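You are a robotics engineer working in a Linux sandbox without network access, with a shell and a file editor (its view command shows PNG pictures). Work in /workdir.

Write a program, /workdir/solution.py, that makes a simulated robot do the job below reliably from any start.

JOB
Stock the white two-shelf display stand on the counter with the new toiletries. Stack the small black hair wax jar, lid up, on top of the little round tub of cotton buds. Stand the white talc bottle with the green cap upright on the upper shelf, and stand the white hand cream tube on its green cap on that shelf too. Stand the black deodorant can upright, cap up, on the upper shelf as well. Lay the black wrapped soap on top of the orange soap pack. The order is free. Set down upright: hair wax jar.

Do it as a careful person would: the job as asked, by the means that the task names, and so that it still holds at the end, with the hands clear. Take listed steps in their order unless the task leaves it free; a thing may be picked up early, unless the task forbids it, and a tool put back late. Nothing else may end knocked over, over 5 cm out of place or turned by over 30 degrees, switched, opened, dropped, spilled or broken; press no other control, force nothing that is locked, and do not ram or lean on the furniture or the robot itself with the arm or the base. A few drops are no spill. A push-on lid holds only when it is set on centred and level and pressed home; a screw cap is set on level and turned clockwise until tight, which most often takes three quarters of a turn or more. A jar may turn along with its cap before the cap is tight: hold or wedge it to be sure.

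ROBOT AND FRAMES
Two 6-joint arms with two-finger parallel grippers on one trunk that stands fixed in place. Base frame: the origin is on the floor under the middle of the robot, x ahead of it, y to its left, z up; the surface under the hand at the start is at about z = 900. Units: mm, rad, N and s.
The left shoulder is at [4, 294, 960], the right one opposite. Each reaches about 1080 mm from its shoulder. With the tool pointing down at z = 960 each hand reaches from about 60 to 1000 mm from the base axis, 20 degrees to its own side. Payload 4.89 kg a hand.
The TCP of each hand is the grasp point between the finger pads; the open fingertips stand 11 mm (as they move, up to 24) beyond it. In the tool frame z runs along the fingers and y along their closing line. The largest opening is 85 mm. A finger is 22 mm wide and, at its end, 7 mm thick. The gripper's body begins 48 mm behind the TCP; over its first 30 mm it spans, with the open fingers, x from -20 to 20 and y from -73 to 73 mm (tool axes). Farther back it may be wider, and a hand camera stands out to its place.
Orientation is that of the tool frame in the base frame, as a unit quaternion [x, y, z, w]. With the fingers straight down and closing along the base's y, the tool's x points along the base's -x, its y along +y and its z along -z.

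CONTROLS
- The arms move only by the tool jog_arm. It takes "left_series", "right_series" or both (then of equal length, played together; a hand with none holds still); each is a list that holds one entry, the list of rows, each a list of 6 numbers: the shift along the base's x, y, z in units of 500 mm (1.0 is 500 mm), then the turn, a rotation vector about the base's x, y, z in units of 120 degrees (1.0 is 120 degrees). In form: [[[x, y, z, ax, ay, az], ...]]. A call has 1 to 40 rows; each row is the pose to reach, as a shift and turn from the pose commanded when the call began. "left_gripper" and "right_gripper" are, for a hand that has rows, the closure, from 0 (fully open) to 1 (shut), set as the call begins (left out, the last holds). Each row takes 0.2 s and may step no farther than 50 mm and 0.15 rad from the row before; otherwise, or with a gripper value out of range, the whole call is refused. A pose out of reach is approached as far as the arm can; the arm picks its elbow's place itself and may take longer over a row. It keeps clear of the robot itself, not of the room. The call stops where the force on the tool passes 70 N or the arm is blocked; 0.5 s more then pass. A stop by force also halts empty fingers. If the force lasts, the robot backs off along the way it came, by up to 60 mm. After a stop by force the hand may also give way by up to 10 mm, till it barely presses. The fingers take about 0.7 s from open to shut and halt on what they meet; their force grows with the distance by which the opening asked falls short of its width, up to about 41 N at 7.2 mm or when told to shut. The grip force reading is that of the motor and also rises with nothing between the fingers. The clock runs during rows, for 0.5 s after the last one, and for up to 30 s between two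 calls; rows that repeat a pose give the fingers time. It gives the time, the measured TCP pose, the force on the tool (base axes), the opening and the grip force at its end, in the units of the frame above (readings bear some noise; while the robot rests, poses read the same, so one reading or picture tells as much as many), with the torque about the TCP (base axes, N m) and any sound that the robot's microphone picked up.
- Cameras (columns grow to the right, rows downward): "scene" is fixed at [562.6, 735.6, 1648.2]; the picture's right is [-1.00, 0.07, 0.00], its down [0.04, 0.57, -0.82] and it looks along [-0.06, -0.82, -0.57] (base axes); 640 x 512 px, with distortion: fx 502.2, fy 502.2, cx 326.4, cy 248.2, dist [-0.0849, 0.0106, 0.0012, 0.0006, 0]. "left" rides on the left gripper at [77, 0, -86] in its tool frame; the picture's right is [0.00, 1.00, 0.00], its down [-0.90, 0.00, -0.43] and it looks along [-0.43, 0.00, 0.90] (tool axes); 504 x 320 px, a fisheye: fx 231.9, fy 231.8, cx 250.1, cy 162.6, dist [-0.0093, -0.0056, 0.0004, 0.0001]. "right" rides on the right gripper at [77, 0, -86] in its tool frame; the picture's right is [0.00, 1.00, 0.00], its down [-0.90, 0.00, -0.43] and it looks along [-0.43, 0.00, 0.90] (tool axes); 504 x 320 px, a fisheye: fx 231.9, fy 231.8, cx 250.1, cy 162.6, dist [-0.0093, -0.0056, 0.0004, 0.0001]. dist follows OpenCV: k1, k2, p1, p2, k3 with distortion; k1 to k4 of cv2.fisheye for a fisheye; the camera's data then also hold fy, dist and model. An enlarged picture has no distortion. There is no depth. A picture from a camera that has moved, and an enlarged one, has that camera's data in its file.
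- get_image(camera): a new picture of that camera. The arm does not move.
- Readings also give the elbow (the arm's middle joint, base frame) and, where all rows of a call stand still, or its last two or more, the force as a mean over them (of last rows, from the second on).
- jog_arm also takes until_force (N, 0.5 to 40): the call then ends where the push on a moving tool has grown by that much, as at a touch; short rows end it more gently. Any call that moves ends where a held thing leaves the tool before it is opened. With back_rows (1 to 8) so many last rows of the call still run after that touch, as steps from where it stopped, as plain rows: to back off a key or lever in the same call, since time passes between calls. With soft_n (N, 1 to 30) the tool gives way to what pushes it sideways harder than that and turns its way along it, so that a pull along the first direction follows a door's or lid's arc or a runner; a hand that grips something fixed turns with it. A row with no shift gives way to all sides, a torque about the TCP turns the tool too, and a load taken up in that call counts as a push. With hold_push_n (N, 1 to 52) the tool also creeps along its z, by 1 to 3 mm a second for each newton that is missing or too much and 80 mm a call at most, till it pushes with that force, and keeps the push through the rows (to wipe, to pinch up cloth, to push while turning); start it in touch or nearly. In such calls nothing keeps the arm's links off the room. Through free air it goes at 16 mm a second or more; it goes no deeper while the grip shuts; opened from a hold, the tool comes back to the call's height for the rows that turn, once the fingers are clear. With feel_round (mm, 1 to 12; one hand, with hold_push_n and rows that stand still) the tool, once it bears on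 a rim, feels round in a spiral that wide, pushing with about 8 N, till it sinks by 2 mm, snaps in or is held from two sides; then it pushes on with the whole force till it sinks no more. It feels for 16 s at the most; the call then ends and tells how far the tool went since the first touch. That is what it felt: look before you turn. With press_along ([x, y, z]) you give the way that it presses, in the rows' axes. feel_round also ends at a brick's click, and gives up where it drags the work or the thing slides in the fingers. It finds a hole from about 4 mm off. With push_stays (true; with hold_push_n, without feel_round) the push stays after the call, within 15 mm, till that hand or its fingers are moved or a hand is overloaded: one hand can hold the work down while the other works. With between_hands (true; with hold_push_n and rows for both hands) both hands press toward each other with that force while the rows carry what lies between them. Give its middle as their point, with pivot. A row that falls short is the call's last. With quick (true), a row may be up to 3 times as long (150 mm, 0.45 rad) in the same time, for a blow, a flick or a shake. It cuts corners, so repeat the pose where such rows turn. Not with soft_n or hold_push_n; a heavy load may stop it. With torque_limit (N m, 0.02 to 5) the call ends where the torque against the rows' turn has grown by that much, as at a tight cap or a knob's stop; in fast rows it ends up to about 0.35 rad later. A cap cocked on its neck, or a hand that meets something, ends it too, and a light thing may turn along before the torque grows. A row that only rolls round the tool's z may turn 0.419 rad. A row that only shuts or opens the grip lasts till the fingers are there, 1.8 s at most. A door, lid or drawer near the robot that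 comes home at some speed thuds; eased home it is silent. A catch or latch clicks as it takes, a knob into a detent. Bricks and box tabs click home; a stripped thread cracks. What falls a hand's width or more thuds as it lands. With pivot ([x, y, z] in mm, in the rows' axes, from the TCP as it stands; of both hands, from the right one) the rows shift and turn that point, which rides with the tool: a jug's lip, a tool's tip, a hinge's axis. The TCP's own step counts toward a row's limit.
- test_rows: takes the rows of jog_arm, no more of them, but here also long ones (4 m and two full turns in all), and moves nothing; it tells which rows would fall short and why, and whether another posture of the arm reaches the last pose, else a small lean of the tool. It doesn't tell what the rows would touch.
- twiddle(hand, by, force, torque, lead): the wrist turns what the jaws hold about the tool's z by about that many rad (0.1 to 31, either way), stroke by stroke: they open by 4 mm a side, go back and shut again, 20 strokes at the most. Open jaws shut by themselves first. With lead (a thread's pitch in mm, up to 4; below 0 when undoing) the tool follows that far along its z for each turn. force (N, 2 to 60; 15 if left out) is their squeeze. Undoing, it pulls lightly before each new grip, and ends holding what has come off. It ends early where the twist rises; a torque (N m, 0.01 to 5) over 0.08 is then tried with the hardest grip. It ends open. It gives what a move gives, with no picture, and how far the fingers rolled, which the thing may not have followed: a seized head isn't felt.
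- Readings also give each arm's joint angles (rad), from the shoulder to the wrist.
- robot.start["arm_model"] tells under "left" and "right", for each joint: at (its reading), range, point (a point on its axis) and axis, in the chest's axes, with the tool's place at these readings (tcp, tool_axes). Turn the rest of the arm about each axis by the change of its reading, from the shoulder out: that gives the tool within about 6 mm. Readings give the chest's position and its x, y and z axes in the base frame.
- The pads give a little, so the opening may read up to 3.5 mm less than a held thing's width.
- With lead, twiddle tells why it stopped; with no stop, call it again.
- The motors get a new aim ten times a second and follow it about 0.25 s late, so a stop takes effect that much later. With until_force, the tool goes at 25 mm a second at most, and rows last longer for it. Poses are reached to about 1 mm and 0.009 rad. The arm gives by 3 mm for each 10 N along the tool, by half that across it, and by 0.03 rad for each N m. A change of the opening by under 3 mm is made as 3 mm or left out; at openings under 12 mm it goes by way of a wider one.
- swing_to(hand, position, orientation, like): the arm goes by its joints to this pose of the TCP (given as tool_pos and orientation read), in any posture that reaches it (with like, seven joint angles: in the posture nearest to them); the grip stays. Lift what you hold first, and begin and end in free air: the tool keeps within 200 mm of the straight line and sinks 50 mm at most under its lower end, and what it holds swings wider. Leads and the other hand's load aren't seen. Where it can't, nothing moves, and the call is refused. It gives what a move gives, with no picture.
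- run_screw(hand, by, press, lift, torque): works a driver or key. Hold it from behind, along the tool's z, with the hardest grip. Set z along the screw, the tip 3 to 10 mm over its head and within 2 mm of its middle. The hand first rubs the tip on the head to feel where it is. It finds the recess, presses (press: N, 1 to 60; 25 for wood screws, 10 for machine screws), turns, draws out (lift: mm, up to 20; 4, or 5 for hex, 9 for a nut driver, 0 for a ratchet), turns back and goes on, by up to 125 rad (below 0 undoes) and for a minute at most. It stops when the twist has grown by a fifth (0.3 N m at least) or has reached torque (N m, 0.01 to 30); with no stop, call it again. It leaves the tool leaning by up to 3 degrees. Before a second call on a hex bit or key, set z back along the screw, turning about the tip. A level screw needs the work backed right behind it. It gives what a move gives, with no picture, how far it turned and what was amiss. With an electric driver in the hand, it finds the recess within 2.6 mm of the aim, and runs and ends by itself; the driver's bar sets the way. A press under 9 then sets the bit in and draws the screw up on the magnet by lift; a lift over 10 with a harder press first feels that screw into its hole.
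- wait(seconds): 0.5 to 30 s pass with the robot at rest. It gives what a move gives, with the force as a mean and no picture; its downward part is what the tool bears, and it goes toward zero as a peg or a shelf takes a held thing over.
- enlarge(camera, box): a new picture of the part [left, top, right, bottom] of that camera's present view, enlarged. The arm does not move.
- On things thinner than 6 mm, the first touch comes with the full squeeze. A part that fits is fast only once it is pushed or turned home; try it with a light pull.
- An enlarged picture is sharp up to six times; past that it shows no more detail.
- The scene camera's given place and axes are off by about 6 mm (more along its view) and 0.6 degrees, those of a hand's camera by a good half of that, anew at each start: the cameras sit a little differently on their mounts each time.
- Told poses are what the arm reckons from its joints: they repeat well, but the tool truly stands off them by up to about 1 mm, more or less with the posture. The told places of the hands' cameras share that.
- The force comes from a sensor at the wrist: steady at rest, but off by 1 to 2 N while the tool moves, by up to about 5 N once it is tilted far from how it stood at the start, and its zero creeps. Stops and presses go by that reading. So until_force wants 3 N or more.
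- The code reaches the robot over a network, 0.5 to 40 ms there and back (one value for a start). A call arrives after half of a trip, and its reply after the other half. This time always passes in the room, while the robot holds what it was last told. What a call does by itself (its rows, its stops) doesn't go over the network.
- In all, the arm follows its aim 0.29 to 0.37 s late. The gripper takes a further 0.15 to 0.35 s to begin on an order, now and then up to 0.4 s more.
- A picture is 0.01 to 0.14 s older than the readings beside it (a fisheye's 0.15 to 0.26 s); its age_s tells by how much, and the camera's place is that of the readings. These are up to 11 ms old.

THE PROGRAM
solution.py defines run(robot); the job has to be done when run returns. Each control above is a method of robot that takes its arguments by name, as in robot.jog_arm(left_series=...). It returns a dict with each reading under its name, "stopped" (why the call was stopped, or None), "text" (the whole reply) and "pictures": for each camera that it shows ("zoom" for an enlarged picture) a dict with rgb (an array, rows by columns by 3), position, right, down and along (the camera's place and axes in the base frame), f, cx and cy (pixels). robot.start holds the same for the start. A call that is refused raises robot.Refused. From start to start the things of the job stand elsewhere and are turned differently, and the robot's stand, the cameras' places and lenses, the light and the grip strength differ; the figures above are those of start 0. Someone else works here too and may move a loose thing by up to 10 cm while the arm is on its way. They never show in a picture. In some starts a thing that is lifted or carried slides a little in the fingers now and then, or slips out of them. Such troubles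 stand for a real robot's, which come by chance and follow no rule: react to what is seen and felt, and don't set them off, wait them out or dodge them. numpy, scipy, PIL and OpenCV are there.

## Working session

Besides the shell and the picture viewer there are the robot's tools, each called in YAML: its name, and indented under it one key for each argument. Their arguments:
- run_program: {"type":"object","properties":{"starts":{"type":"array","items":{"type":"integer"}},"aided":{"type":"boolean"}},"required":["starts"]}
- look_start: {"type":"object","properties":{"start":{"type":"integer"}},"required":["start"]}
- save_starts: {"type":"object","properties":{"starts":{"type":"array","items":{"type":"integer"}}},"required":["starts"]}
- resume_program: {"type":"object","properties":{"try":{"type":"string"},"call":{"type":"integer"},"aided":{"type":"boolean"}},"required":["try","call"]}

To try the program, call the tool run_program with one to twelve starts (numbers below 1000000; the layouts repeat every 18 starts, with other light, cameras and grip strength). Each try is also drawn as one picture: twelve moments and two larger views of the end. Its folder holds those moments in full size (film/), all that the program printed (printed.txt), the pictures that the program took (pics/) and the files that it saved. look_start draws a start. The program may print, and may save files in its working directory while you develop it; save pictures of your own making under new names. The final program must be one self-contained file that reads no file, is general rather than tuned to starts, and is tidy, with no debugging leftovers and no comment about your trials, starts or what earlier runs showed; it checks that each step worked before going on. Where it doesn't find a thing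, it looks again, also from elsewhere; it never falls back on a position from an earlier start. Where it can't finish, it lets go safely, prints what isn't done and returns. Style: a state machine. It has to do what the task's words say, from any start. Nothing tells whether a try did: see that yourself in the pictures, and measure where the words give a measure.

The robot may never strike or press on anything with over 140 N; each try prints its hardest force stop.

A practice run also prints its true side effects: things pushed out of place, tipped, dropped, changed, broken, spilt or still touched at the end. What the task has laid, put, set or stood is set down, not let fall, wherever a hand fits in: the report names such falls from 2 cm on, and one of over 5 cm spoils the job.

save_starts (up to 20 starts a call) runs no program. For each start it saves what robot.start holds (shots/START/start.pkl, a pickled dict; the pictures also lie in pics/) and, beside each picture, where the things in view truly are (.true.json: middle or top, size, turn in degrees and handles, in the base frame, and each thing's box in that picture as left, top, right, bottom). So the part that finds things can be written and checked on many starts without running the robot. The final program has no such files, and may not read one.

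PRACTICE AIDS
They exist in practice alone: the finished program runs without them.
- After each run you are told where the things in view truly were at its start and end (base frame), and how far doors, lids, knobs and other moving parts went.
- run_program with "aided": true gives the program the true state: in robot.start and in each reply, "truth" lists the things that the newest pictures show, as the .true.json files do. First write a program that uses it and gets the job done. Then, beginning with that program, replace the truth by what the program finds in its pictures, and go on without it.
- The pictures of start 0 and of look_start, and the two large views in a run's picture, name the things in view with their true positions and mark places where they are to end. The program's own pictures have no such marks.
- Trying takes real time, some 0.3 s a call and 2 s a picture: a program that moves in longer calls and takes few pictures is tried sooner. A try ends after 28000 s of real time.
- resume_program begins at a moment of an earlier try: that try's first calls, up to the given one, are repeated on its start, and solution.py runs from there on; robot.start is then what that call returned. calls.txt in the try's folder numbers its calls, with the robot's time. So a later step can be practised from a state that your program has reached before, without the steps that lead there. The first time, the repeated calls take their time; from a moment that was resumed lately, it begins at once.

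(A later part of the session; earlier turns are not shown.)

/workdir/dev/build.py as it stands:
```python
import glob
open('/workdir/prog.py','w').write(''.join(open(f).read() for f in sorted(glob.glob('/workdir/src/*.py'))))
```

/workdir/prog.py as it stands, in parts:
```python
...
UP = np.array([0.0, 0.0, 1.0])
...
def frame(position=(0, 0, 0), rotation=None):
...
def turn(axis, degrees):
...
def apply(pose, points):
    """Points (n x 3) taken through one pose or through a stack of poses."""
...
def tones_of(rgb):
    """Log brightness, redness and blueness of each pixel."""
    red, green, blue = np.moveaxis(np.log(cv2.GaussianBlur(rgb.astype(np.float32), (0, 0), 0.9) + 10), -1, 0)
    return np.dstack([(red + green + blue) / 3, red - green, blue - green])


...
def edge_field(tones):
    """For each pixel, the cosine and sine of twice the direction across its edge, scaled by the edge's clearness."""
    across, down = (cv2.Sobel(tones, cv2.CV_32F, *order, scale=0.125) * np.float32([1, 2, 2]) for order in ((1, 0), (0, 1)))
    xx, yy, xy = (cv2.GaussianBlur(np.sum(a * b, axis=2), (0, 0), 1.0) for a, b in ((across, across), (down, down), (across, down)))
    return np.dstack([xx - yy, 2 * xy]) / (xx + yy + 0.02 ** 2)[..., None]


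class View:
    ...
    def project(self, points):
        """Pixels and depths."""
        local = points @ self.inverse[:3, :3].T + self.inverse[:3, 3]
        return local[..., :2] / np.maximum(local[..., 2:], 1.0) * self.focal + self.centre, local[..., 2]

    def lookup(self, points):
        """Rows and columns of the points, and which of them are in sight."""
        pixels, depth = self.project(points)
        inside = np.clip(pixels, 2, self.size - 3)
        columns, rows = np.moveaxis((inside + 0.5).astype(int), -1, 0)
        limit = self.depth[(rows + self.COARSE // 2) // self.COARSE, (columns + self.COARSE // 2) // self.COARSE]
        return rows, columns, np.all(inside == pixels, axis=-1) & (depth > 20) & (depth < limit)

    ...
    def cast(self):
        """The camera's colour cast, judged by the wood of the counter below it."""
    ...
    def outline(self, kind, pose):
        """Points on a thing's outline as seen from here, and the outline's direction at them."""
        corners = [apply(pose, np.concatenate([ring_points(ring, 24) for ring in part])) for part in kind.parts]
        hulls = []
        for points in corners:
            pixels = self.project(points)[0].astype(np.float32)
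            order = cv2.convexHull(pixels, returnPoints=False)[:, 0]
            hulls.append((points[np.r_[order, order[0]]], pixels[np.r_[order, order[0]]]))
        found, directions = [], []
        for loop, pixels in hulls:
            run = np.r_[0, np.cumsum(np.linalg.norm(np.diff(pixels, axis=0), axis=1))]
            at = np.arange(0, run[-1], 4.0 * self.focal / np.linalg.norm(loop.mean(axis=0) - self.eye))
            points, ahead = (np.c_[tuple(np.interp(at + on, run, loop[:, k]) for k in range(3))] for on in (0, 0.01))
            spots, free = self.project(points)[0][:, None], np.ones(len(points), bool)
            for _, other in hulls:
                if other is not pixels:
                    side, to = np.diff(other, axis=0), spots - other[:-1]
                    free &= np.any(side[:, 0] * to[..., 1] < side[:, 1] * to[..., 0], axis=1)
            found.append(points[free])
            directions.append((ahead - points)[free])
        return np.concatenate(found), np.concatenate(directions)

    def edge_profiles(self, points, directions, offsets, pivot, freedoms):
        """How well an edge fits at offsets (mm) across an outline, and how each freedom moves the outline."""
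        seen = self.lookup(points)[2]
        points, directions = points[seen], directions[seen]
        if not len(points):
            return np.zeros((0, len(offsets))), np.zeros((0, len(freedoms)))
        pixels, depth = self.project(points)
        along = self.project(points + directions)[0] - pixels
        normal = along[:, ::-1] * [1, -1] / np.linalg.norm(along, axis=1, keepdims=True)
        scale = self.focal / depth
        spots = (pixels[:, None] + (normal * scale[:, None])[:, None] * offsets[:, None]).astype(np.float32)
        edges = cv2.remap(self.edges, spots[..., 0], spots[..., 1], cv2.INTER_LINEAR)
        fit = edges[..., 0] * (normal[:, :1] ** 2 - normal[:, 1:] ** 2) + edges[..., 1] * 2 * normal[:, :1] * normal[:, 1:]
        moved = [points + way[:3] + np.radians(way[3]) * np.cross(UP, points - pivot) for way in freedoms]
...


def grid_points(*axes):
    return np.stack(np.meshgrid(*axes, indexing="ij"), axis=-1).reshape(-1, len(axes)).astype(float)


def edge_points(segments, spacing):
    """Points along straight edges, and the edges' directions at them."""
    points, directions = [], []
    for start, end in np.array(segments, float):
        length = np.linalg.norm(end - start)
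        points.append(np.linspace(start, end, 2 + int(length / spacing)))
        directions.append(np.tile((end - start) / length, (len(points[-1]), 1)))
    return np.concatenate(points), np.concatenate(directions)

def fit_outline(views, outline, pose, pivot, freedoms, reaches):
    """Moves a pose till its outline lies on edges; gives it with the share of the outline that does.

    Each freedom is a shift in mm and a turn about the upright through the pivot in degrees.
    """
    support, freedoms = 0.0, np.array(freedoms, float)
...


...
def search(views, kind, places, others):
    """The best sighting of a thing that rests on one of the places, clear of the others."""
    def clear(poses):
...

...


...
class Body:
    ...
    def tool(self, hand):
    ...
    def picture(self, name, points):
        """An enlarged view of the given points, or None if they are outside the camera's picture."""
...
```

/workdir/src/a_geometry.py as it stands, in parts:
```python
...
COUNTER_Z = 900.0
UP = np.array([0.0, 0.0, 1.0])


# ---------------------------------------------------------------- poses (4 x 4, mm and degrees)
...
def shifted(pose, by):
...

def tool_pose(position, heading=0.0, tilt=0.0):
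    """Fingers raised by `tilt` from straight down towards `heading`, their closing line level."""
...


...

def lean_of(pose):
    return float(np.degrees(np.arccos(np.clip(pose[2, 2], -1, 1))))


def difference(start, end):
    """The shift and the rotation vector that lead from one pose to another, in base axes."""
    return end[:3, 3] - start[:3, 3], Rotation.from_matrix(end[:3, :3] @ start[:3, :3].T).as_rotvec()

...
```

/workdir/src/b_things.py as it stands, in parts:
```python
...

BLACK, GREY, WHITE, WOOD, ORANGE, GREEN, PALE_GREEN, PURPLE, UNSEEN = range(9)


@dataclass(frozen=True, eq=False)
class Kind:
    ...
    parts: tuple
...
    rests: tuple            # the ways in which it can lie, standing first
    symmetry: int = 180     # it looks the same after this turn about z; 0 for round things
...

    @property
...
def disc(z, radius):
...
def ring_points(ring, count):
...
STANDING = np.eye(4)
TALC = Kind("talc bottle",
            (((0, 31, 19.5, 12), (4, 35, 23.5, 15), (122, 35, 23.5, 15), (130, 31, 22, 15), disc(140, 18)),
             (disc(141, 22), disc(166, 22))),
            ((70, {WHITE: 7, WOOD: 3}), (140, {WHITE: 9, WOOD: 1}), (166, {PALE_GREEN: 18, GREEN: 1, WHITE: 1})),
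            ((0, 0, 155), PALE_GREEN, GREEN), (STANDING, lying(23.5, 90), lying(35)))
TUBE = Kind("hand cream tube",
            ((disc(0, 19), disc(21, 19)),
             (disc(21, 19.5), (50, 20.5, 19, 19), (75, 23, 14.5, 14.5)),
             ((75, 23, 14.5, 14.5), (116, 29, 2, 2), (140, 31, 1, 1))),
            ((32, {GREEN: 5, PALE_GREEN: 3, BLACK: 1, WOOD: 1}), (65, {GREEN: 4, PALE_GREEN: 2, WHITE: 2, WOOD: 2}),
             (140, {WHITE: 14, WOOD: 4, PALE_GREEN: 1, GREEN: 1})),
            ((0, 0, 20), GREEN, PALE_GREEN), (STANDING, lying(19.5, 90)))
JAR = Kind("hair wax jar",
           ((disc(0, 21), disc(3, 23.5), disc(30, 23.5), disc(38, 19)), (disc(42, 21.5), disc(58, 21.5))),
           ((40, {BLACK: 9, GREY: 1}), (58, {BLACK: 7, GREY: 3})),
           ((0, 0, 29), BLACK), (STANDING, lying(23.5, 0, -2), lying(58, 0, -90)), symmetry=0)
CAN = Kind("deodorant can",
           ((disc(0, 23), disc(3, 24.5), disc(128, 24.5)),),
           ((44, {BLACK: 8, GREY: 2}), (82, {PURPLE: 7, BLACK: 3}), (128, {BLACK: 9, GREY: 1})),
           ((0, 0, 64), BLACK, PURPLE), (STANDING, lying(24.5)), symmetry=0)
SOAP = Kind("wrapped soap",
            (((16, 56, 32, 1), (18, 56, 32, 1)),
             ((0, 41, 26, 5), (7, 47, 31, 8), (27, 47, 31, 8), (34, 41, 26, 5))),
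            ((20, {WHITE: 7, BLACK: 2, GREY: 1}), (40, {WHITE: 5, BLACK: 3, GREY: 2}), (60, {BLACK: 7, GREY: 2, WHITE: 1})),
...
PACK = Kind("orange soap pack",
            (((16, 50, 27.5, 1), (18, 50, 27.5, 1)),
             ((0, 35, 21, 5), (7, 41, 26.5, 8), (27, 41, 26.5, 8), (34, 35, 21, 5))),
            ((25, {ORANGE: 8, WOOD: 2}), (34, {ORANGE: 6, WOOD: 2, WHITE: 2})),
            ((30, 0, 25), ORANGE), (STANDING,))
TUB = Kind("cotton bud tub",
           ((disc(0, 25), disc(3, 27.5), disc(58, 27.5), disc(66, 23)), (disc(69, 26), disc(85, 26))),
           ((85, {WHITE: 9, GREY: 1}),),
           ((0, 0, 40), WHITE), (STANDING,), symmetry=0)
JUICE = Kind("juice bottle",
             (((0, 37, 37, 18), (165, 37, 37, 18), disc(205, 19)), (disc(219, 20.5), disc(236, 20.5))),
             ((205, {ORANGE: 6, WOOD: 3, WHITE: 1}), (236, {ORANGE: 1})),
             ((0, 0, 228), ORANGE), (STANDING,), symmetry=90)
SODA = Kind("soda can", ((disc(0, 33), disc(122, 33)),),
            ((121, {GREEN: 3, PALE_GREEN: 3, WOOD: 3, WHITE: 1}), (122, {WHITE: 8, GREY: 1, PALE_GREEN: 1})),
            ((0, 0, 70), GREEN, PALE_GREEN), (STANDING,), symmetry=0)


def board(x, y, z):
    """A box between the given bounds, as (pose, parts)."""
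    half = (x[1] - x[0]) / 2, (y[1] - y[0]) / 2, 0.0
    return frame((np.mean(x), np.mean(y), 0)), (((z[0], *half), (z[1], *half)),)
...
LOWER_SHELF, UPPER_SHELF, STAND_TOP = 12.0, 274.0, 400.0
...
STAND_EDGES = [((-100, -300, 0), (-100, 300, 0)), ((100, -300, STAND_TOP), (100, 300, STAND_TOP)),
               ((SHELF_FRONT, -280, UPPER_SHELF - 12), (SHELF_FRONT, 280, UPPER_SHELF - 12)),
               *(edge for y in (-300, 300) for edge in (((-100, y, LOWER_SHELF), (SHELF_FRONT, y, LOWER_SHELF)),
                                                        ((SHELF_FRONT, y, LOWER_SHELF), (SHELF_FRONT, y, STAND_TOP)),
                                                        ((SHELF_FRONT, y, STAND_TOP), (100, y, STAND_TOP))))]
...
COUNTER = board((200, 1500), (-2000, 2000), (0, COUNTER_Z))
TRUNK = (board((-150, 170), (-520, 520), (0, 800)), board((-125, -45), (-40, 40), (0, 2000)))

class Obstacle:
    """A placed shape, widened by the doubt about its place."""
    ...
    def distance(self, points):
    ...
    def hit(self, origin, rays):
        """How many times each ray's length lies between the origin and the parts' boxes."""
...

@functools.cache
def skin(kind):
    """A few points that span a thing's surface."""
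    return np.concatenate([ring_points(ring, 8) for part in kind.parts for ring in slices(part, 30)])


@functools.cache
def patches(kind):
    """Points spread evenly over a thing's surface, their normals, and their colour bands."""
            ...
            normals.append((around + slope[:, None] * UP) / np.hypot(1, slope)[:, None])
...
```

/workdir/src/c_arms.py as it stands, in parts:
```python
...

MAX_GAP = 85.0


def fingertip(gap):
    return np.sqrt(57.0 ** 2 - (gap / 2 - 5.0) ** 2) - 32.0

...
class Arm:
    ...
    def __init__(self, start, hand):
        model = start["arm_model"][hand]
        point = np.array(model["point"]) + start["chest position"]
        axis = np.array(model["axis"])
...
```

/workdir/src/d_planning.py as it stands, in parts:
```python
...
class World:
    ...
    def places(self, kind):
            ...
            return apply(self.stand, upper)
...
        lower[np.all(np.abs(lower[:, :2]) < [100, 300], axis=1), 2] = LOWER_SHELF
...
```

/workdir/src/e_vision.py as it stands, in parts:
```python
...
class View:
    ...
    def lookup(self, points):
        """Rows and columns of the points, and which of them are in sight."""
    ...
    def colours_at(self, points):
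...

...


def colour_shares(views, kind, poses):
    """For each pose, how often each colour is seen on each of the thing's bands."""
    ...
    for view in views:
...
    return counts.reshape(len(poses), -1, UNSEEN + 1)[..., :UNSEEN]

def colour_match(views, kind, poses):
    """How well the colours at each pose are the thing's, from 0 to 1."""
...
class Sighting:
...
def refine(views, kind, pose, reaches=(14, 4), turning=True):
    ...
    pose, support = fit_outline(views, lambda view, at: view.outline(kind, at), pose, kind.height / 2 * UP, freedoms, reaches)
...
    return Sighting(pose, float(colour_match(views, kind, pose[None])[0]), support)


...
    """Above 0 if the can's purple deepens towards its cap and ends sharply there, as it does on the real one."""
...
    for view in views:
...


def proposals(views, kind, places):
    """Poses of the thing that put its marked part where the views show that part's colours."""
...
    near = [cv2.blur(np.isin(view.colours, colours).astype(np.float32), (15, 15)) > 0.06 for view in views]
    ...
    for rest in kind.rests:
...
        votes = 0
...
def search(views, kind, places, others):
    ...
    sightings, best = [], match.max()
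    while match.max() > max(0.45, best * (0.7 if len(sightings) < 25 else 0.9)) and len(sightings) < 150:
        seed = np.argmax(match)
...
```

```bash
cd /workdir && python3 - <<'E'
p='src/b_things.py'; s=open(p).read()
R=[("""    colours: tuple          # bands from the foot up: (upper z, the share of each colour)
    mark: tuple             # the z of the part by which it is spotted, and that part's colours
""","""    colours: tuple          # bands from the origin on: (where it ends, the share of each colour)
    mark: tuple             # the point by which it is spotted, and the colours there
"""),
("0 for round things\n","0 for round things\n    band_axis: int = 2\n"),
("(155, PALE_GREEN, GREEN)","((0, 0, 155), PALE_GREEN, GREEN)"),("(20, GREEN, PALE_GREEN)","((0, 0, 20), GREEN, PALE_GREEN)"),
("(29, BLACK, GREY)","((0, 0, 29), BLACK)"),("(64, BLACK, PURPLE)","((0, 0, 64), BLACK, PURPLE)"),
("((46, {BLACK: 8, GREY: 1, PURPLE: 1}), (86, {PURPLE: 8, BLACK: 2}), (128, {BLACK: 9, GREY: 1}))","((44, {BLACK: 8, GREY: 2}), (82, {PURPLE: 7, BLACK: 3}), (128, {BLACK: 9, GREY: 1}))"),
("((25, {BLACK: 6, GREY: 2, WHITE: 1, WOOD: 1}), (34, {WHITE: 7, BLACK: 2, GREY: 1}))","((20, {WHITE: 7, BLACK: 2, GREY: 1}), (40, {WHITE: 5, BLACK: 3, GREY: 2}), (60, {BLACK: 7, GREY: 2, WHITE: 1}))"),
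("(25, BLACK, GREY), (STANDING,))","((48, 0, 20), BLACK), (STANDING,), band_axis=0)"),
("(25, ORANGE)","((30, 0, 25), ORANGE)"),("(40, WHITE)","((0, 0, 40), WHITE)"),("(228, ORANGE)","((0, 0, 228), ORANGE)"),("(70, GREEN, PALE_GREEN)","((0, 0, 70), GREEN, PALE_GREEN)"),
("""    for (z, a, b, _), way in ((min(ring for part in kind.parts for ring in part), -UP), (kind.parts[-1][-1], UP)):
        points += [around * [a, b, 0] * share + z * UP for share in (0.4, 0.8)]
        normals += [np.tile(way, (10, 1))] * 2
    points = np.concatenate(points)
    return points, np.concatenate(normals), np.searchsorted([top for top, _ in kind.colours], points[:, 2])
""","""        for (z, a, b, _), way in ((part[0], -UP), (part[-1], UP)):
            points += [around * [a, b, 0] * share + z * UP for share in (0.35, 0.7, 0.92)]
            normals += [np.tile(way, (len(around), 1))] * 3
    points, normals = np.concatenate(points), np.concatenate(normals)
    outside = Obstacle(STANDING, kind.parts).distance(points + 6 * normals) > 1
    bands = np.searchsorted([end for end, _ in kind.colours], np.abs(points[:, kind.band_axis]))
    return points[outside], normals[outside], bands[outside]
""")]
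for a,b in R:
    assert a in s,a; s=s.replace(a,b)
open(p,'w').write(s)
p='src/d_planning.py'; s=open(p).read()
s=s.replace("np.arange(-480, 180, 10), np.arange(-540, 540, 10)","np.arange(-430, 170, 10), np.arange(-500, 501, 10)"); open(p,'w').write(s)
p='src/e_vision.py'; s=open(p).read()
s=s.replace("    height, *colours = kind.mark","    point, *colours = kind.mark").replace("mark = apply(rest, height * UP[None])[0]","mark = apply(rest, np.array([point]))[0]")
s=s.replace("""    return Sighting(pose, float(colour_match(views, kind, pose[None])[0]), support)
""","""    if kind is CAN and purple_rise(views, pose) < -0.03:
        pose = pose @ frame(CAN.height * UP) @ turn("x", 180)
    return Sighting(pose, float(colour_match(views, kind, pose[None])[0]), support)


def purple_rise(views, pose):
    \"\"\"Above 0 if the can's purple deepens towards its cap and ends sharply there, as it does on the real one.\"\"\"
    heights, around = np.arange(36, 93, 2.0), ring_points(disc(0, 1), 24)
    purple = np.interp(heights, [36, 38, 78, 81], [0, 0.15, 0.5, 0])
    points = apply(pose, 24 * around + heights[:, None, None] * UP)
    totals, weights = np.zeros(len(heights)), np.zeros(len(heights))
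    for view in views:
        rows, columns, seen = view.lookup(points)
        weight = seen * np.clip(squareness(view, points, around @ pose[:3, :3].T) - 0.3, 0, 1)
        totals += np.sum(weight * view.tones[rows, columns, 2], axis=1)
        weights += weight.sum(axis=1)
    known = np.minimum(weights, weights[::-1]) > 0.1
    contrast = (purple - purple[::-1]) * known
    return contrast @ (totals / (weights + 1e-9)) / (np.abs(contrast).sum() + 0.5)
""")
s=s.replace("""        sight = view.eye - spots
        squareness = np.sum(sight * facing, axis=2) / np.linalg.norm(sight, axis=2)
        counts += np.bincount((slots + view.colours_at(spots)).ravel(), np.clip(squareness - 0.15, 0, 1).ravel(), len(counts))
""","""        weights = np.clip(squareness(view, spots, facing) - 0.15, 0, 1)
        counts += np.bincount((slots + view.colours_at(spots)).ravel(), weights.ravel(), len(counts))
""")
s=s.replace("def colour_shares(","""def squareness(view, points, normals):
    sight = view.eye - points
    return np.sum(sight * normals, axis=-1) / np.linalg.norm(sight, axis=-1)


def colour_shares(""")
s=s.replace("best * (0.7 if len(sightings) < 12 else 0.93)","best * (0.7 if len(sightings) < 25 else 0.9)")
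open(p,'w').write(s)
E
python3 dev/build.py; python3 dev/searchtest.py '007_start*' > /tmp/o1 & python3 dev/searchtest.py '005_start*' > /tmp/o2; wait; cat /tmp/o1 /tmp/o2 | grep -E "stand|<<|NONE"; for k in juice soda talc "hand cream" deod orange wrapped cotton "hair wax"; do echo $k; cat /tmp/o1 /tmp/o2 | grep "$k" | grep -v '<<' | sed -E 's/.* =([0-9.]+) \|( wrong ([0-9.]+))?.*/\1\/\3/' | tr '\n' ' '; echo; done
```

```text
007_start36 stand [ 2.2 -1. ] 0.0 0.87 1.0 0.6 s
007_start38 stand [ 8.5 -0.5] 0.5 0.87 0.99 0.4 s
    talc bottle       err   4.6   36  c0.81 s0.66 =0.54 | wrong 0.54 c0.81 [ 4.6 36.2] 6137 54 1.9s <<<<<
    hair wax jar      err 673.9   92  c0.78 s0.35 =0.27 | wrong 0.27 c0.78 [673.9  92. ] 4441 25 1.1s <<<<<
007_start39 stand [-0.3  0. ] 0.0 0.89 1.0 0.5 s
    soda can          err  10.6    0  c0.84 s0.63 =0.53 | wrong 0.36 c0.62 [585.2   0. ] 113 11 0.2s <<<<<
007_start41 stand [ 1.7 -1.7] 0.2 0.91 1.0 0.8 s
007_start42 stand [ 3.2 -1.7] -0.5 0.88 1.0 0.5 s
007_start44 stand [ 2.7 -0.5] -0.1 0.85 0.96 0.5 s
007_start45 stand [2.2 2.7] -0.1 0.91 1.0 0.4 s
    hair wax jar      err 638.6    0  c0.80 s0.32 =0.26 | wrong 0.26 c0.80 [638.6   0. ] 3972 25 1.0s <<<<<
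007_start47 stand [ 4.3 -1.7] -0.1 0.9 1.0 0.4 s
007_start49 stand [ 3.7 -1. ] -0.7 0.87 0.98 0.4 s
    talc bottle       err   4.3   32  c0.76 s0.60 =0.45 | wrong 0.45 c0.76 [ 4.3 32.4] 5268 34 2.3s <<<<<
007_start52 stand [ 4.8 -1. ] 0.4 0.88 1.0 0.7 s
005_start18 stand [ 1.2 -1. ] -0.6 0.86 0.98 0.7 s
    juice bottle      err   4.9   21  c0.98 s0.66 =0.65 | wrong 0.42 c0.92 [21.3 22.4] 642 25 0.7s <<<<<
005_start20 stand [ 3.7 -1.7] -0.3 0.85 0.96 0.6 s
    juice bottle      err   5.9   17  c0.97 s0.75 =0.73 | wrong 0.64 c0.97 [10.7 32. ] 708 25 0.6s <<<<<
005_start21 stand [ 4.8 -1. ] -0.5 0.89 1.0 0.6 s
005_start22 stand [ 3.8 -0.7] -0.3 0.87 1.0 0.6 s
    soda can          err  12.8    0  c0.89 s0.54 =0.48 | wrong 0.38 c0.84 [15.8  0. ] 183 18 0.2s <<<<<
    talc bottle       err  64.2   90  c0.81 s0.67 =0.55 | wrong 0.55 c0.81 [64.2 90. ] 6659 25 1.3s <<<<<
005_start23 stand [ 3.8 -0.5] 0.1 0.89 0.98 0.4 s
    juice bottle      err   7.9   39  c0.97 s0.63 =0.61 | wrong 0.61 c0.97 [ 7.9 38.8] 639 25 0.7s <<<<<
005_start24 stand [-1.5  0. ] -0.2 0.87 0.98 0.7 s
    soda can          err  15.3    0  c0.90 s0.52 =0.47 | wrong 0.47 c0.90 [15.3  0. ] 258 21 0.2s <<<<<
005_start27 stand [ 4.8 -2. ] -0.5 0.87 1.0 0.4 s
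    soda can          err  11.6    0  c0.91 s0.57 =0.52 | wrong 0.42 c0.94 [18.1  0. ] 245 25 0.2s <<<<<
005_start29 stand [ 3.3 -0.7] 0.0 0.9 1.0 0.6 s
    juice bottle      err   9.1   16  c0.97 s0.68 =0.66 | wrong 0.57 c0.96 [ 2.4 34.8] 609 25 1.0s <<<<<
    soda can          err  12.7    0  c0.94 s0.52 =0.49 | wrong 0.42 c0.93 [15.1  0. ] 267 17 0.2s <<<<<
005_start30 stand [ 4.8 -0.5] -0.4 0.88 0.98 0.7 s
    juice bottle      err   6.4   15  c0.78 s0.66 =0.51 | wrong 0.47 c0.78 [11.1 42.8] 585 21 0.6s <<<<<
    hand cream tube   err 530.6   90  c0.64 s0.32 =0.20 | wrong 0.20 c0.64 [530.6  90. ] 1111 25 0.7s <<<<<
005_start32 stand [ 8.5 -1.2] -0.5 0.85 0.96 0.5 s
    juice bottle      err   3.4   16  c0.97 s0.67 =0.65 | wrong 0.50 c0.98 [ 9.5 40. ] 654 25 0.6s <<<<<
    soda can          err  11.7    0  c0.93 s0.59 =0.55 | wrong 0.38 c0.64 [744.6   0. ] 215 19 0.2s <<<<<
005_start33 stand [1.2 0.5] 0.0 0.88 0.98 0.4 s
    soda can          err  11.9    0  c0.94 s0.52 =0.50 | wrong 0.39 c0.92 [17.5  0. ] 201 22 0.2s <<<<<
005_start35 stand [ 2.2 -0.2] -0.2 0.87 0.98 0.6 s
    juice bottle      err   1.5   16  c0.98 s0.74 =0.72 | wrong 0.57 c0.96 [10.7 34.8] 699 25 0.4s <<<<<
juice
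0.68/0.54 0.69/0.38 0.67/0.59 0.68/0.51 0.67/0.55 0.66/0.54 0.72/0.36 0.70/0.64 0.67/0.56 0.66/0.55 0.69/0.59 0.62/0.57 0.67/0.55 0.69/0.65 0.72/0.60 
soda
0.53/0.42 0.49/0.47 0.55/0.40 0.51/0.38 0.51/0.37 0.51/0.44 0.47/0.41 0.52/0.35 0.48/0.47 0.47/0.36 0.46/0.35 0.50/0.36 0.49/0.37 0.47/0.35 0.51/0.41 
talc
0.59/0.51 0.65/0.39 0.76/0.49 0.71/0.39 0.75/0.57 0.74/0.45 0.81/0.63 0.65/0.47 0.70/0.54 0.77/0.71 0.80/0.65 0.77/0.55 0.76/0.63 0.76/0.67 0.80/0.61 0.79/0.70 0.80/0.64 0.77/0.70 0.79/0.65 
hand cream
0.62/0.29 0.64/0.37 0.55/0.25 0.62/0.29 0.52/0.35 0.52/0.42 0.50/0.18 0.47/0.29 0.61/0.36 0.36/0.19 0.63/0.35 0.66/0.34 0.74/0.38 0.69/0.49 0.54/0.32 0.67/0.46 0.57/0.41 0.68/0.44 0.63/0.39 0.68/0.45 0.58/0.43 
deod
0.84/0.77 0.84/0.75 0.87/0.31 0.86/0.30 0.87/0.69 0.86/0.35 0.80/0.17 0.82/0.57 0.88/0.81 0.88/0.35 0.81/0.67 0.80/0.72 0.80/0.65 0.77/0.71 0.84/0.56 0.81/0.74 0.83/0.76 0.86/0.76 0.78/0.66 0.85/0.51 0.82/0.66 0.83/0.24 
orange
0.84/0.35 0.87/0.37 0.86/0.33 0.87/0.35 0.83/0.36 0.85/0.40 0.85/0.31 0.82/0.57 0.84/0.49 0.79/0.39 0.78/0.27 0.72/0.29 0.77/0.43 0.80/0.38 0.79/0.48 0.81/0.36 0.75/0.39 0.81/0.36 0.77/0.38 0.82/0.33 0.77/0.42 0.79/0.33 
wrapped
0.51/0.34 0.73/0.33 0.58/0.34 0.63/0.35 0.67/0.26 0.70/0.29 0.74/0.28 0.71/0.30 0.61/0.30 0.69/0.30 0.67/0.40 0.67/0.36 0.55/0.29 0.62/0.28 0.61/0.38 0.66/0.40 0.60/0.38 0.70/0.34 0.64/0.28 0.67/0.32 0.54/0.32 0.60/0.35 
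cotton
0.55/0.36 0.63/0.38 0.60/0.31 0.61/0.37 0.61/0.33 0.60/0.30 0.67/0.39 0.65/0.33 0.62/0.34 0.65/0.38 0.62/0.32 0.60/0.35 0.64/0.32 0.61/0.35 0.63/0.31 0.60/0.33 0.56/0.39 0.61/0.32 0.64/0.35 0.66/0.30 0.63/0.39 0.57/0.38 
hair wax
0.84/0.71 0.84/0.44 0.89/0.75 0.85/0.71 0.84/0.75 0.86/0.26 0.85/0.75 0.85/0.73 0.86/0.71 0.83/0.37 0.83/0.77 0.86/0.76 0.88/0.75 0.86/0.78 0.72/0.59 0.86/0.48 0.87/0.73 0.78/0.77 0.81/0.27 0.83/0.43 
```

```bash
cd /workdir && grep -h '!!' runs/00[45]*/log.txt | cut -c1-200 | head -40; sed -n '/^def find_stand/,$p' src/e_vision.py | head -5
```

```text
   !! call 45 wait t=61.6 hand cream tube [683.0, -85.0, 973.0] y76.0 t13 -> [668.0, -89.0, 970.0] y77.0 t1  L[688.1, -63.5, 1249.3] R[300.4, -620.3, 1379.8]
   !! call 106 jog_arm t=160.6 wrapped soap [557.0, -262.0, 917.0] y-8.0 t0 -> [566.0, -316.0, 917.0] y-7.0 t0  L[564.2, -212.5, 1002.2] R[299.8, -619.6, 1380.0]
   !! call 108 jog_arm t=162.2 wrapped soap [566.0, -316.0, 917.0] y-7.0 t0 -> [569.0, -332.0, 917.0] y-6.0 t0  L[572.0, -266.7, 1002.2] R[299.7, -619.6, 1380.0]
   !! call 90 jog_arm t=128.3 hand cream tube [595.0, 110.0, 919.0] y-177.0 t91 -> [578.0, 108.0, 913.0] y-156.0 t99  L[300.3, 619.4, 1379.5] R[655.3, 127.8, 926.1]
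   !! call 107 jog_arm t=149.6 wrapped soap [697.0, 16.0, 917.0] y-42.0 t0 -> [673.0, -29.0, 917.0] y-39.0 t0  L[300.4, 619.3, 1379.5] R[696.3, 14.8, 926.2]
def find_stand(views):
    """The stand's pose from its white base on the wood and from its edges, or None."""
    along, ends = np.linspace(-270, 270, 10), (-92, -80, -68)
    white = np.r_[grid_points([-88], along, [LOWER_SHELF]), grid_points(ends, [-288, 288], [LOWER_SHELF])]
    wood = np.r_[grid_points([-112], along, [0]), grid_points(ends, [-316, 316], [0])]
```

```bash
cd /workdir && cat > src/e_vision.py <<'E'
# ---------------------------------------------------------------- pictures

def camera_pose(picture):
    return frame(picture["position"], np.array([picture["right"], picture["down"], picture["along"]], float).T)


def tones_of(rgb):
    """Log brightness, redness and blueness of each pixel."""
    red, green, blue = np.moveaxis(np.log(cv2.GaussianBlur(rgb.astype(np.float32), (0, 0), 0.9) + 10), -1, 0)
    return np.dstack([(red + green + blue) / 3, red - green, blue - green])


def colour_classes(tones, cast):
    light = tones[..., 0] - np.percentile(tones[..., 0], 80)
    red, blue = tones[..., 1] - cast[0], tones[..., 2] - cast[1]
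    green = np.maximum(red, blue) < -0.06
    woody = (red * WOOD_TONE[0] + blue * WOOD_TONE[1]) / (WOOD_TONE @ WOOD_TONE) > 0.5
    return np.select([green & (red < -0.21), green, (red > 0.3) & (blue < -0.3), (blue > 0.2) & (light < -0.4),
                      light < -0.85, woody, light < -0.45],
                     [GREEN, PALE_GREEN, ORANGE, PURPLE, BLACK, WOOD, GREY], WHITE).astype(np.uint8)


def edge_field(tones):
    """For each pixel, the cosine and sine of twice the direction across its edge, scaled by the edge's clearness."""
    weighted = tones * np.float32([1, 2, 2])
    across, down = (cv2.Sobel(weighted, cv2.CV_32F, *order, scale=0.125) for order in ((1, 0), (0, 1)))
    xx, yy, xy = (cv2.GaussianBlur(np.sum(product, axis=2), (0, 0), 1.0)
                  for product in (across * across, down * down, across * down))
    return np.dstack([xx - yy, 2 * xy]) / (xx + yy + 0.02 ** 2)[..., None]


class View:
    """An enlarged picture with its camera, and with what hides parts of the room in it."""
    COARSE = 4

    def __init__(self, picture, robot=(), offset=0.0, cast=(0.0, 0.0)):
        pose = shifted(camera_pose(picture), offset)
        self.eye, self.inverse = pose[:3, 3], np.linalg.inv(pose)
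        self.focal, self.centre = picture["f"], np.array([picture["cx"], picture["cy"]])
        self.size = np.array(picture["rgb"].shape[1::-1])
        self.tones = tones_of(picture["rgb"])
        self.edges, self.colours = edge_field(self.tones), colour_classes(self.tones, cast)
        grid = np.dstack(np.meshgrid(*(np.arange(0, side + self.COARSE, self.COARSE) for side in self.size)))
        self.rays = np.dstack([(grid - self.centre) / self.focal, np.ones(grid.shape[:2])]) @ pose[:3, :3].T
        self.depth = self.unblocked = np.where(np.isfinite(self.depths(robot)), 0.0, np.inf)

    def depths(self, obstacles):
        hits = [obstacle.hit(self.eye, self.rays) for obstacle in obstacles]
        return np.min([np.full(self.rays.shape[:2], np.inf), *hits], axis=0)

    def hide_behind(self, obstacles):
        self.depth = np.minimum(self.unblocked, cv2.dilate(self.depths(obstacles), np.ones((3, 3))) + 12)

    def project(self, points):
        """Pixels and depths."""
        local = points @ self.inverse[:3, :3].T + self.inverse[:3, 3]
        return local[..., :2] / np.maximum(local[..., 2:], 1.0) * self.focal + self.centre, local[..., 2]

    def lookup(self, points):
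        """Rows and columns of the points, and which of them are in sight."""
        pixels, depth = self.project(points)
        inside = np.clip(pixels, 2, self.size - 3)
        columns, rows = np.moveaxis((inside + 0.5).astype(int), -1, 0)
        limit = self.depth[(rows + self.COARSE // 2) // self.COARSE, (columns + self.COARSE // 2) // self.COARSE]
        return rows, columns, np.all(inside == pixels, axis=-1) & (depth > 20) & (depth < limit)

    def colours_at(self, points):
        rows, columns, seen = self.lookup(points)
        return np.where(seen, self.colours[rows, columns], UNSEEN)

    def squareness(self, points, normals):
        sight = self.eye - points
        return np.sum(sight * normals, axis=-1) / np.linalg.norm(sight, axis=-1)

    def outline(self, kind, pose):
        """Points on a thing's outline as seen from here, and the outline's direction at them."""
        hulls = []
        for part in kind.parts:
            corners = apply(pose, hull_corners(part))
            pixels = self.project(corners)[0].astype(np.float32)
            order = cv2.convexHull(pixels, returnPoints=False)[:, 0]
            hulls.append((corners[np.r_[order, order[0]]], pixels[np.r_[order, order[0]]]))
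        found, directions = [], []
        for loop, pixels in hulls:
            run = np.r_[0, np.cumsum(np.linalg.norm(np.diff(pixels, axis=0), axis=1))]
            at = np.arange(0, run[-1], 4.0 * self.focal / np.linalg.norm(loop.mean(axis=0) - self.eye))[:400]
            points, ahead = (np.transpose([np.interp(at + on, run, axis) for axis in loop.T]) for on in (0, 0.01))
            spots, free = self.project(points)[0][:, None], np.ones(len(points), bool)
            for _, other in hulls:
                if other is not pixels:
                    side, to = np.diff(other, axis=0), spots - other[:-1]
                    free &= np.any(side[:, 0] * to[..., 1] < side[:, 1] * to[..., 0], axis=1)
            found.append(points[free])
            directions.append((ahead - points)[free])
        return np.concatenate(found), np.concatenate(directions)

    def edge_profiles(self, points, directions, offsets, pivot, freedoms):
        """How well an edge fits at offsets (mm) across an outline, and how each freedom moves the outline."""
        seen = self.lookup(points)[2]
        points, directions = points[seen], directions[seen]
        if not len(points):
            return np.zeros((0, len(offsets))), np.zeros((0, len(freedoms)))
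        pixels, depth = self.project(points)
        along = self.project(points + directions)[0] - pixels
        normal = along[:, ::-1] * [1, -1] / (np.linalg.norm(along, axis=1, keepdims=True) + 1e-12)
        scale = (self.focal / depth)[:, None]
        spots = (pixels[:, None] + (normal * scale)[:, None] * offsets[:, None]).astype(np.float32)
        edges = cv2.remap(self.edges, spots[..., 0], spots[..., 1], cv2.INTER_LINEAR)
        cos, sin = normal[:, :1], normal[:, 1:]
        moved = np.array([points + way[:3] + np.radians(way[3]) * np.cross(UP, points - pivot) for way in freedoms])
        return (edges[..., 0] * (cos ** 2 - sin ** 2) + edges[..., 1] * 2 * cos * sin,
                np.sum((self.project(moved)[0] - pixels) * normal, axis=2).T / scale)


# ---------------------------------------------------------------- finding things in pictures

def fit_outline(views, outline, pose, pivot, freedoms, reaches):
    """Moves a pose till its outline lies on edges; gives it with the share of the outline that does.

    Each freedom is a shift in mm and a turn about the upright through the pivot in degrees.
    """
    support, freedoms = 0.0, np.array(freedoms, float)
    for reach in reaches:
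        offsets = np.arange(-2.5 * reach, 2.5 * reach, 0.5)
        centre = pose[:3, :3] @ pivot + pose[:3, 3]
        profiles = [view.edge_profiles(*outline(view, pose), offsets, centre, freedoms) for view in views]
        fits, rates = map(np.concatenate, zip(*profiles))
        if len(fits) < 12:
            return pose, 0.0
        moves = grid_points(*[np.linspace(-reach, reach, 13)] * len(freedoms))
        fits = gaussian_filter1d(maximum_filter1d(fits, 1 + 2 * int(reach / 3), axis=1), 1.0 + reach / 6, axis=1)
        index = np.clip((moves @ rates.T - offsets[0]) * 2 + 0.5, 0, len(offsets) - 1).astype(int)
        values = fits[np.arange(len(fits)), index].mean(axis=1)
        best = np.argmax(values - 0.001 * np.linalg.norm(moves, axis=1))
        support, move = float(values[best]), moves[best] @ freedoms
        pose = frame(centre + move[:3]) @ turn("z", move[3]) @ shifted(pose, -centre)
    return pose, support


def fit_edges(views, segments, spacing, pose, freedoms, reaches):
    """Fits straight edges that are given in the pose's frame."""
    points, directions = [], []
    for start, end in np.array(segments, float):
        length = np.linalg.norm(end - start)
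        points += list(np.linspace(start, end, 2 + int(length / spacing)))
        directions += [(end - start) / length] * (len(points) - len(directions))

    def outline(_, at):
        return apply(at, np.array(points)), np.array(directions) @ at[:3, :3].T

    return fit_outline(views, outline, pose, np.zeros(3), freedoms, reaches)


def mount_error(view, tool, gap):
    """How far a hand's camera sits from its told place, in tool axes, judged by the open fingers; or None."""
    segments = [[(x, sign * (gap / 2 + y), z) for x, y, z in edge] for edge in FINGER_EDGES for sign in (-1, 1)]
    seen, support = fit_edges([view], segments, 1.0, tool, np.eye(3, 4), (9, 3, 1.5))
    return tool[:3, :3].T @ (tool[:3, 3] - seen[:3, 3]) if support > 0.7 else None


def colour_cast(view):
    """A camera's colour cast, judged by the wood of the counter in front of the robot."""
    rows, columns, seen = view.lookup(grid_points(np.arange(440, 660, 8), np.arange(-300, 300, 8), [COUNTER_Z]))
    return np.median(view.tones[rows[seen], columns[seen], 1:], axis=0) - WOOD_TONE


def find_stand(views):
    """The stand's pose from its white base on the wood and from its edges, or None."""
    along, ends = np.linspace(-270, 270, 10), (-92, -80, -68)
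    white = np.r_[grid_points([-88], along, [LOWER_SHELF]), grid_points(ends, [-288, 288], [LOWER_SHELF])]
    wood = np.r_[grid_points([-112], along, [0]), grid_points(ends, [-316, 316], [0])]
    places = grid_points(np.arange(600, 1001, 10), np.arange(-300, 301, 10), [COUNTER_Z])
    poses = spread(places, [turn("z", yaw) for yaw in range(-15, 16, 3)])
    votes = 0
    for points, colour in ((white, WHITE), (wood, WOOD)):
        colours = np.array([view.colours_at(apply(poses, points)) for view in views])
        votes += np.mean(np.sum(colours == colour, axis=0) / np.maximum(np.sum(colours != UNSEEN, axis=0), 1), axis=1)
    return fit_stand(views, poses[np.argmax(votes)]) if votes.max() > 1.4 else None


def fit_stand(views, pose):
    pose, support = fit_edges(views, STAND_EDGES, 10.0, pose, (*SLIDING, (0, 0, 0, 0.2)), (16, 6, 3))
    return pose if support > 0.55 else None


def colour_match(views, kind, poses):
    """How well the colours seen at each pose are the thing's, from 0 to 1."""
    points, normals, bands = patches(kind)
    expected = np.array([[shares.get(colour, 0) for colour in range(UNSEEN)] for _, shares in kind.colours], float)
    spots, facing = apply(poses, points), normals @ np.swapaxes(poses[:, :3, :3], 1, 2)
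    slots = (np.arange(len(poses))[:, None] * len(expected) + bands) * (UNSEEN + 1)
    counts = np.zeros((len(poses), len(expected), UNSEEN + 1))
    for view in views:
        weights = np.clip(view.squareness(spots, facing) - 0.15, 0, 1)
        counts += np.bincount((slots + view.colours_at(spots)).ravel(), weights.ravel(), counts.size).reshape(counts.shape)
    counts = counts[..., :UNSEEN]
    totals = counts.sum(axis=2)
    likeness = np.sqrt(counts * expected / expected.sum(axis=1, keepdims=True)).sum(axis=2) / np.sqrt(totals + 1e-9)
    trust = totals / (totals + 0.5)
    return np.prod(trust * likeness + (1 - trust) * 0.6, axis=1) ** (1 / len(expected))


def purple_rise(views, pose):
    """Above 0 if the can's purple deepens towards the pose's cap end and stops sharply there, as it should."""
    heights, around = np.arange(36, 93, 2.0), ring_points(disc(0, 1), 24)
    purple = np.interp(heights, [36, 38, 78, 81], [0, 0.15, 0.5, 0])
    points = apply(pose, 24 * around + heights[:, None, None] * UP)
    totals, weights = np.zeros(len(heights)), np.zeros(len(heights))
    for view in views:
        rows, columns, seen = view.lookup(points)
        weight = seen * np.clip(view.squareness(points, around @ pose[:3, :3].T) - 0.3, 0, 1)
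        totals += np.sum(weight * view.tones[rows, columns, 2], axis=1)
        weights += weight.sum(axis=1)
    contrast = (purple - purple[::-1]) * (np.minimum(weights, weights[::-1]) > 0.1)
    return contrast @ (totals / (weights + 1e-9)) / (np.abs(contrast).sum() + 0.5)


@dataclass
class Sighting:
    pose: np.ndarray
    colour: float = 0.0     # how well the colours match
    support: float = 0.0    # the share of the outline that lies on edges

    @property
    def score(self):
        return self.colour * self.support


def refine(views, kind, pose, turning=True):
    """The resting pose near the given one that fits the views best."""
    views = [view for view in views if view.lookup(apply(pose, skin(kind)))[2].mean() > 0.15]
    if not views:
        return Sighting(pose)
    freedoms = (*SLIDING, (0, 0, 0, 1.2)) if turning and (kind.symmetry or is_lying(pose)) else SLIDING
    pose, support = fit_outline(views, lambda view, at: view.outline(kind, at), pose, kind.height / 2 * UP,
                                freedoms, (14, 4))
    if kind is CAN and purple_rise(views, pose) < -0.03:
        pose = reversed_pose(kind, pose)
    return Sighting(pose, float(colour_match(views, kind, pose[None])[0]), support)


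def proposals(views, kind, rest, places):
    """Poses of the thing that put its mark where the views show the mark's colours."""
    point, *colours = kind.mark
    mark, votes = apply(rest, np.array([point]))[0], 0
    for view in views:
        near = cv2.blur(np.isin(view.colours, colours).astype(np.float32), (15, 15)) > 0.06
        rows, columns, seen = view.lookup(places + mark[2] * UP)
        votes += np.where(seen, np.where(near[rows, columns], 1.0, -0.7), 0.0)
    yaws = range(0, 360, 15) if is_lying(rest) else range(0, kind.symmetry or 1, 30)
    return spread(places[votes > 0], [turn("z", yaw) @ shifted(rest, -mark * [1, 1, 0]) for yaw in yaws])


def search(views, kind, places, others):
    """The best sighting of a thing that rests on one of the places, clear of the others."""
    def clear(poses):
        axis = apply(poses, np.outer([0.25, 0.5, 0.75], kind.height * UP))
        return np.min([other.distance(axis) for other in others], axis=(0, -1)) > 0

    best, best_score = Sighting(None), 0.0
    for rest, likelihood in zip(kind.rests, (1.0, 1.0, 0.93)):
        poses = proposals(views, kind, rest, places)
        poses = poses[clear(poses)]
        match = np.concatenate([[], *(colour_match(views, kind, poses[k:k + 2000]) for k in range(0, len(poses), 2000))])
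        double = 2 * np.arctan2(poses[:, 1, 0], poses[:, 0, 0])
        keys = np.c_[poses[:, :3, 3], middle(kind, poses), 22 * np.cos(double), 22 * np.sin(double)]
        top = match.max(initial=0.0)
        for tried in range(150):
            if match.max(initial=0.0) < max(0.45, best_score, top * (0.6 if tried < 16 else 0.9)):
                break
            seed = np.argmax(match)
            match[np.linalg.norm(keys - keys[seed], axis=1) < 30] = 0
            sighting = refine(views, kind, poses[seed])
            if likelihood * sighting.score > best_score and clear(sighting.pose):
                best, best_score = sighting, likelihood * sighting.score
    return best


E
python3 - <<'E'
p='/workdir/src/a_geometry.py'; s=open(p).read()
s=s.replace('''def tool_pose(''','''def grid_points(*axes):
    return np.stack(np.meshgrid(*axes, indexing="ij"), axis=-1).reshape(-1, len(axes)).astype(float)


def spread(places, poses):
    """Each of the poses shifted to each of the places."""
    result = np.tile(poses, (len(places), 1, 1, 1))
    result[:, :, :3, 3] += places[:, None]
    return result.reshape(-1, 4, 4)


def tool_pose(''')
s=s.replace("UP = np.array([0.0, 0.0, 1.0])\n","UP = np.array([0.0, 0.0, 1.0])\nSLIDING = ((1, 0, 0, 0), (0, 1, 0, 0))\n")
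s=s.replace('''def lean_of(pose):
    return float(np.degrees(np.arccos(np.clip(pose[2, 2], -1, 1))))
''','''def lean_of(pose):
    return float(np.degrees(np.arccos(np.clip(pose[2, 2], -1, 1))))


def is_lying(pose):
    return abs(pose[2, 2]) < 0.7
''')
open(p,'w').write(s)
p='/workdir/src/b_things.py'; s=open(p).read()
s=s.replace("UNSEEN = range(9)\n","UNSEEN = range(9)\nWOOD_TONE = np.array([0.12, -0.17])     # the counter's redness and blueness against white\n")
s=s.replace("(58, {BLACK: 7, GREY: 3})","(58, {BLACK: 6, GREY: 4})")
s=s.replace('''

def board(''','''KINDS = (JUICE, SODA, CAN, TALC, TUBE, PACK, SOAP, TUB, JAR)


def middle(kind, pose):
    return apply(pose, np.array([[0, 0, kind.height / 2]]))[..., 0, :]


def reversed_pose(kind, pose):
    """The pose with the thing's foot and top exchanged."""
    return pose @ frame(kind.height * UP) @ turn("x", 180)


def board(''',1)
s=s.replace('''@functools.cache
def skin(''','''@functools.cache
def hull_corners(part):
    return np.concatenate([ring_points(ring, 24) for ring in part])


@functools.cache
def skin(''')
s=s.replace("TRUNK = (","UNEXPLORED = board((300, 1500), (-2000, 2000), (0, 1330))\nTRUNK = (")
open(p,'w').write(s)
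p='/workdir/src/c_arms.py'; s=open(p).read()
s=s.replace("MAX_GAP = 85.0\n",'''MAX_GAP = 85.0
# Edges of an open finger that the hand's camera sees, in the tool frame with y counted from the pad.
FINGER_EDGES = (((-11, 0.1, -22), (-11, 0.1, 4)), ((-6, 0.1, 11), (6, 0.1, 11)), ((11, 5.9, 0), (11, 5.9, 5)),
                ((9.6, 1, 9.6), (9.6, 5, 9.6)), ((9.6, 1.5, 9.6), (9.6, 4.5, 9.6)))
''')
open(p,'w').write(s)
E
cat src/d_planning.py | sed -n '/^class World/,/^def backed/p'
```

```text
class World:
    stand: np.ndarray = None
    things: dict = field(default_factory=dict)

    def places(self, kind):
        """Points on the counter, the shelves and the things where a thing may rest."""
        upper = grid_points(np.arange(SHELF_FRONT, SHELF_BACK, 10), np.arange(-SHELF_SIDE, SHELF_SIDE, 10), [UPPER_SHELF])
        if kind is TUB:
            return apply(self.stand, upper)
        lower = grid_points(np.arange(-430, 170, 10), np.arange(-500, 501, 10), [0])
        lower[np.all(np.abs(lower[:, :2]) < [100, 300], axis=1), 2] = LOWER_SHELF
        places = [apply(self.stand, np.r_[lower, upper])]
        base = ORDER[kind].onto if kind in ORDER else None
        if base in self.things:
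            places.append(apply(self.things[base], grid_points([-10, 0, 10], [-10, 0, 10], [base.height])))
        return np.concatenate(places)

    def obstacles(self, without=()):
        found = [Obstacle(*COUNTER)] + [Obstacle(*part) for part in TRUNK]
        if self.stand is not None:
            found.append(Obstacle(self.stand @ STAND_BOARDS[0][0], STAND_BOARDS[0][1]))
            found += [Obstacle(self.stand @ pose, parts, 3.0) for pose, parts in (*STAND_BOARDS[1:], WALL)]
        return found + [Obstacle(pose, kind.parts, 5.0) for kind, pose in self.things.items() if kind not in without]


def backed(pose, back, up=0.0, aside=0.0):
```

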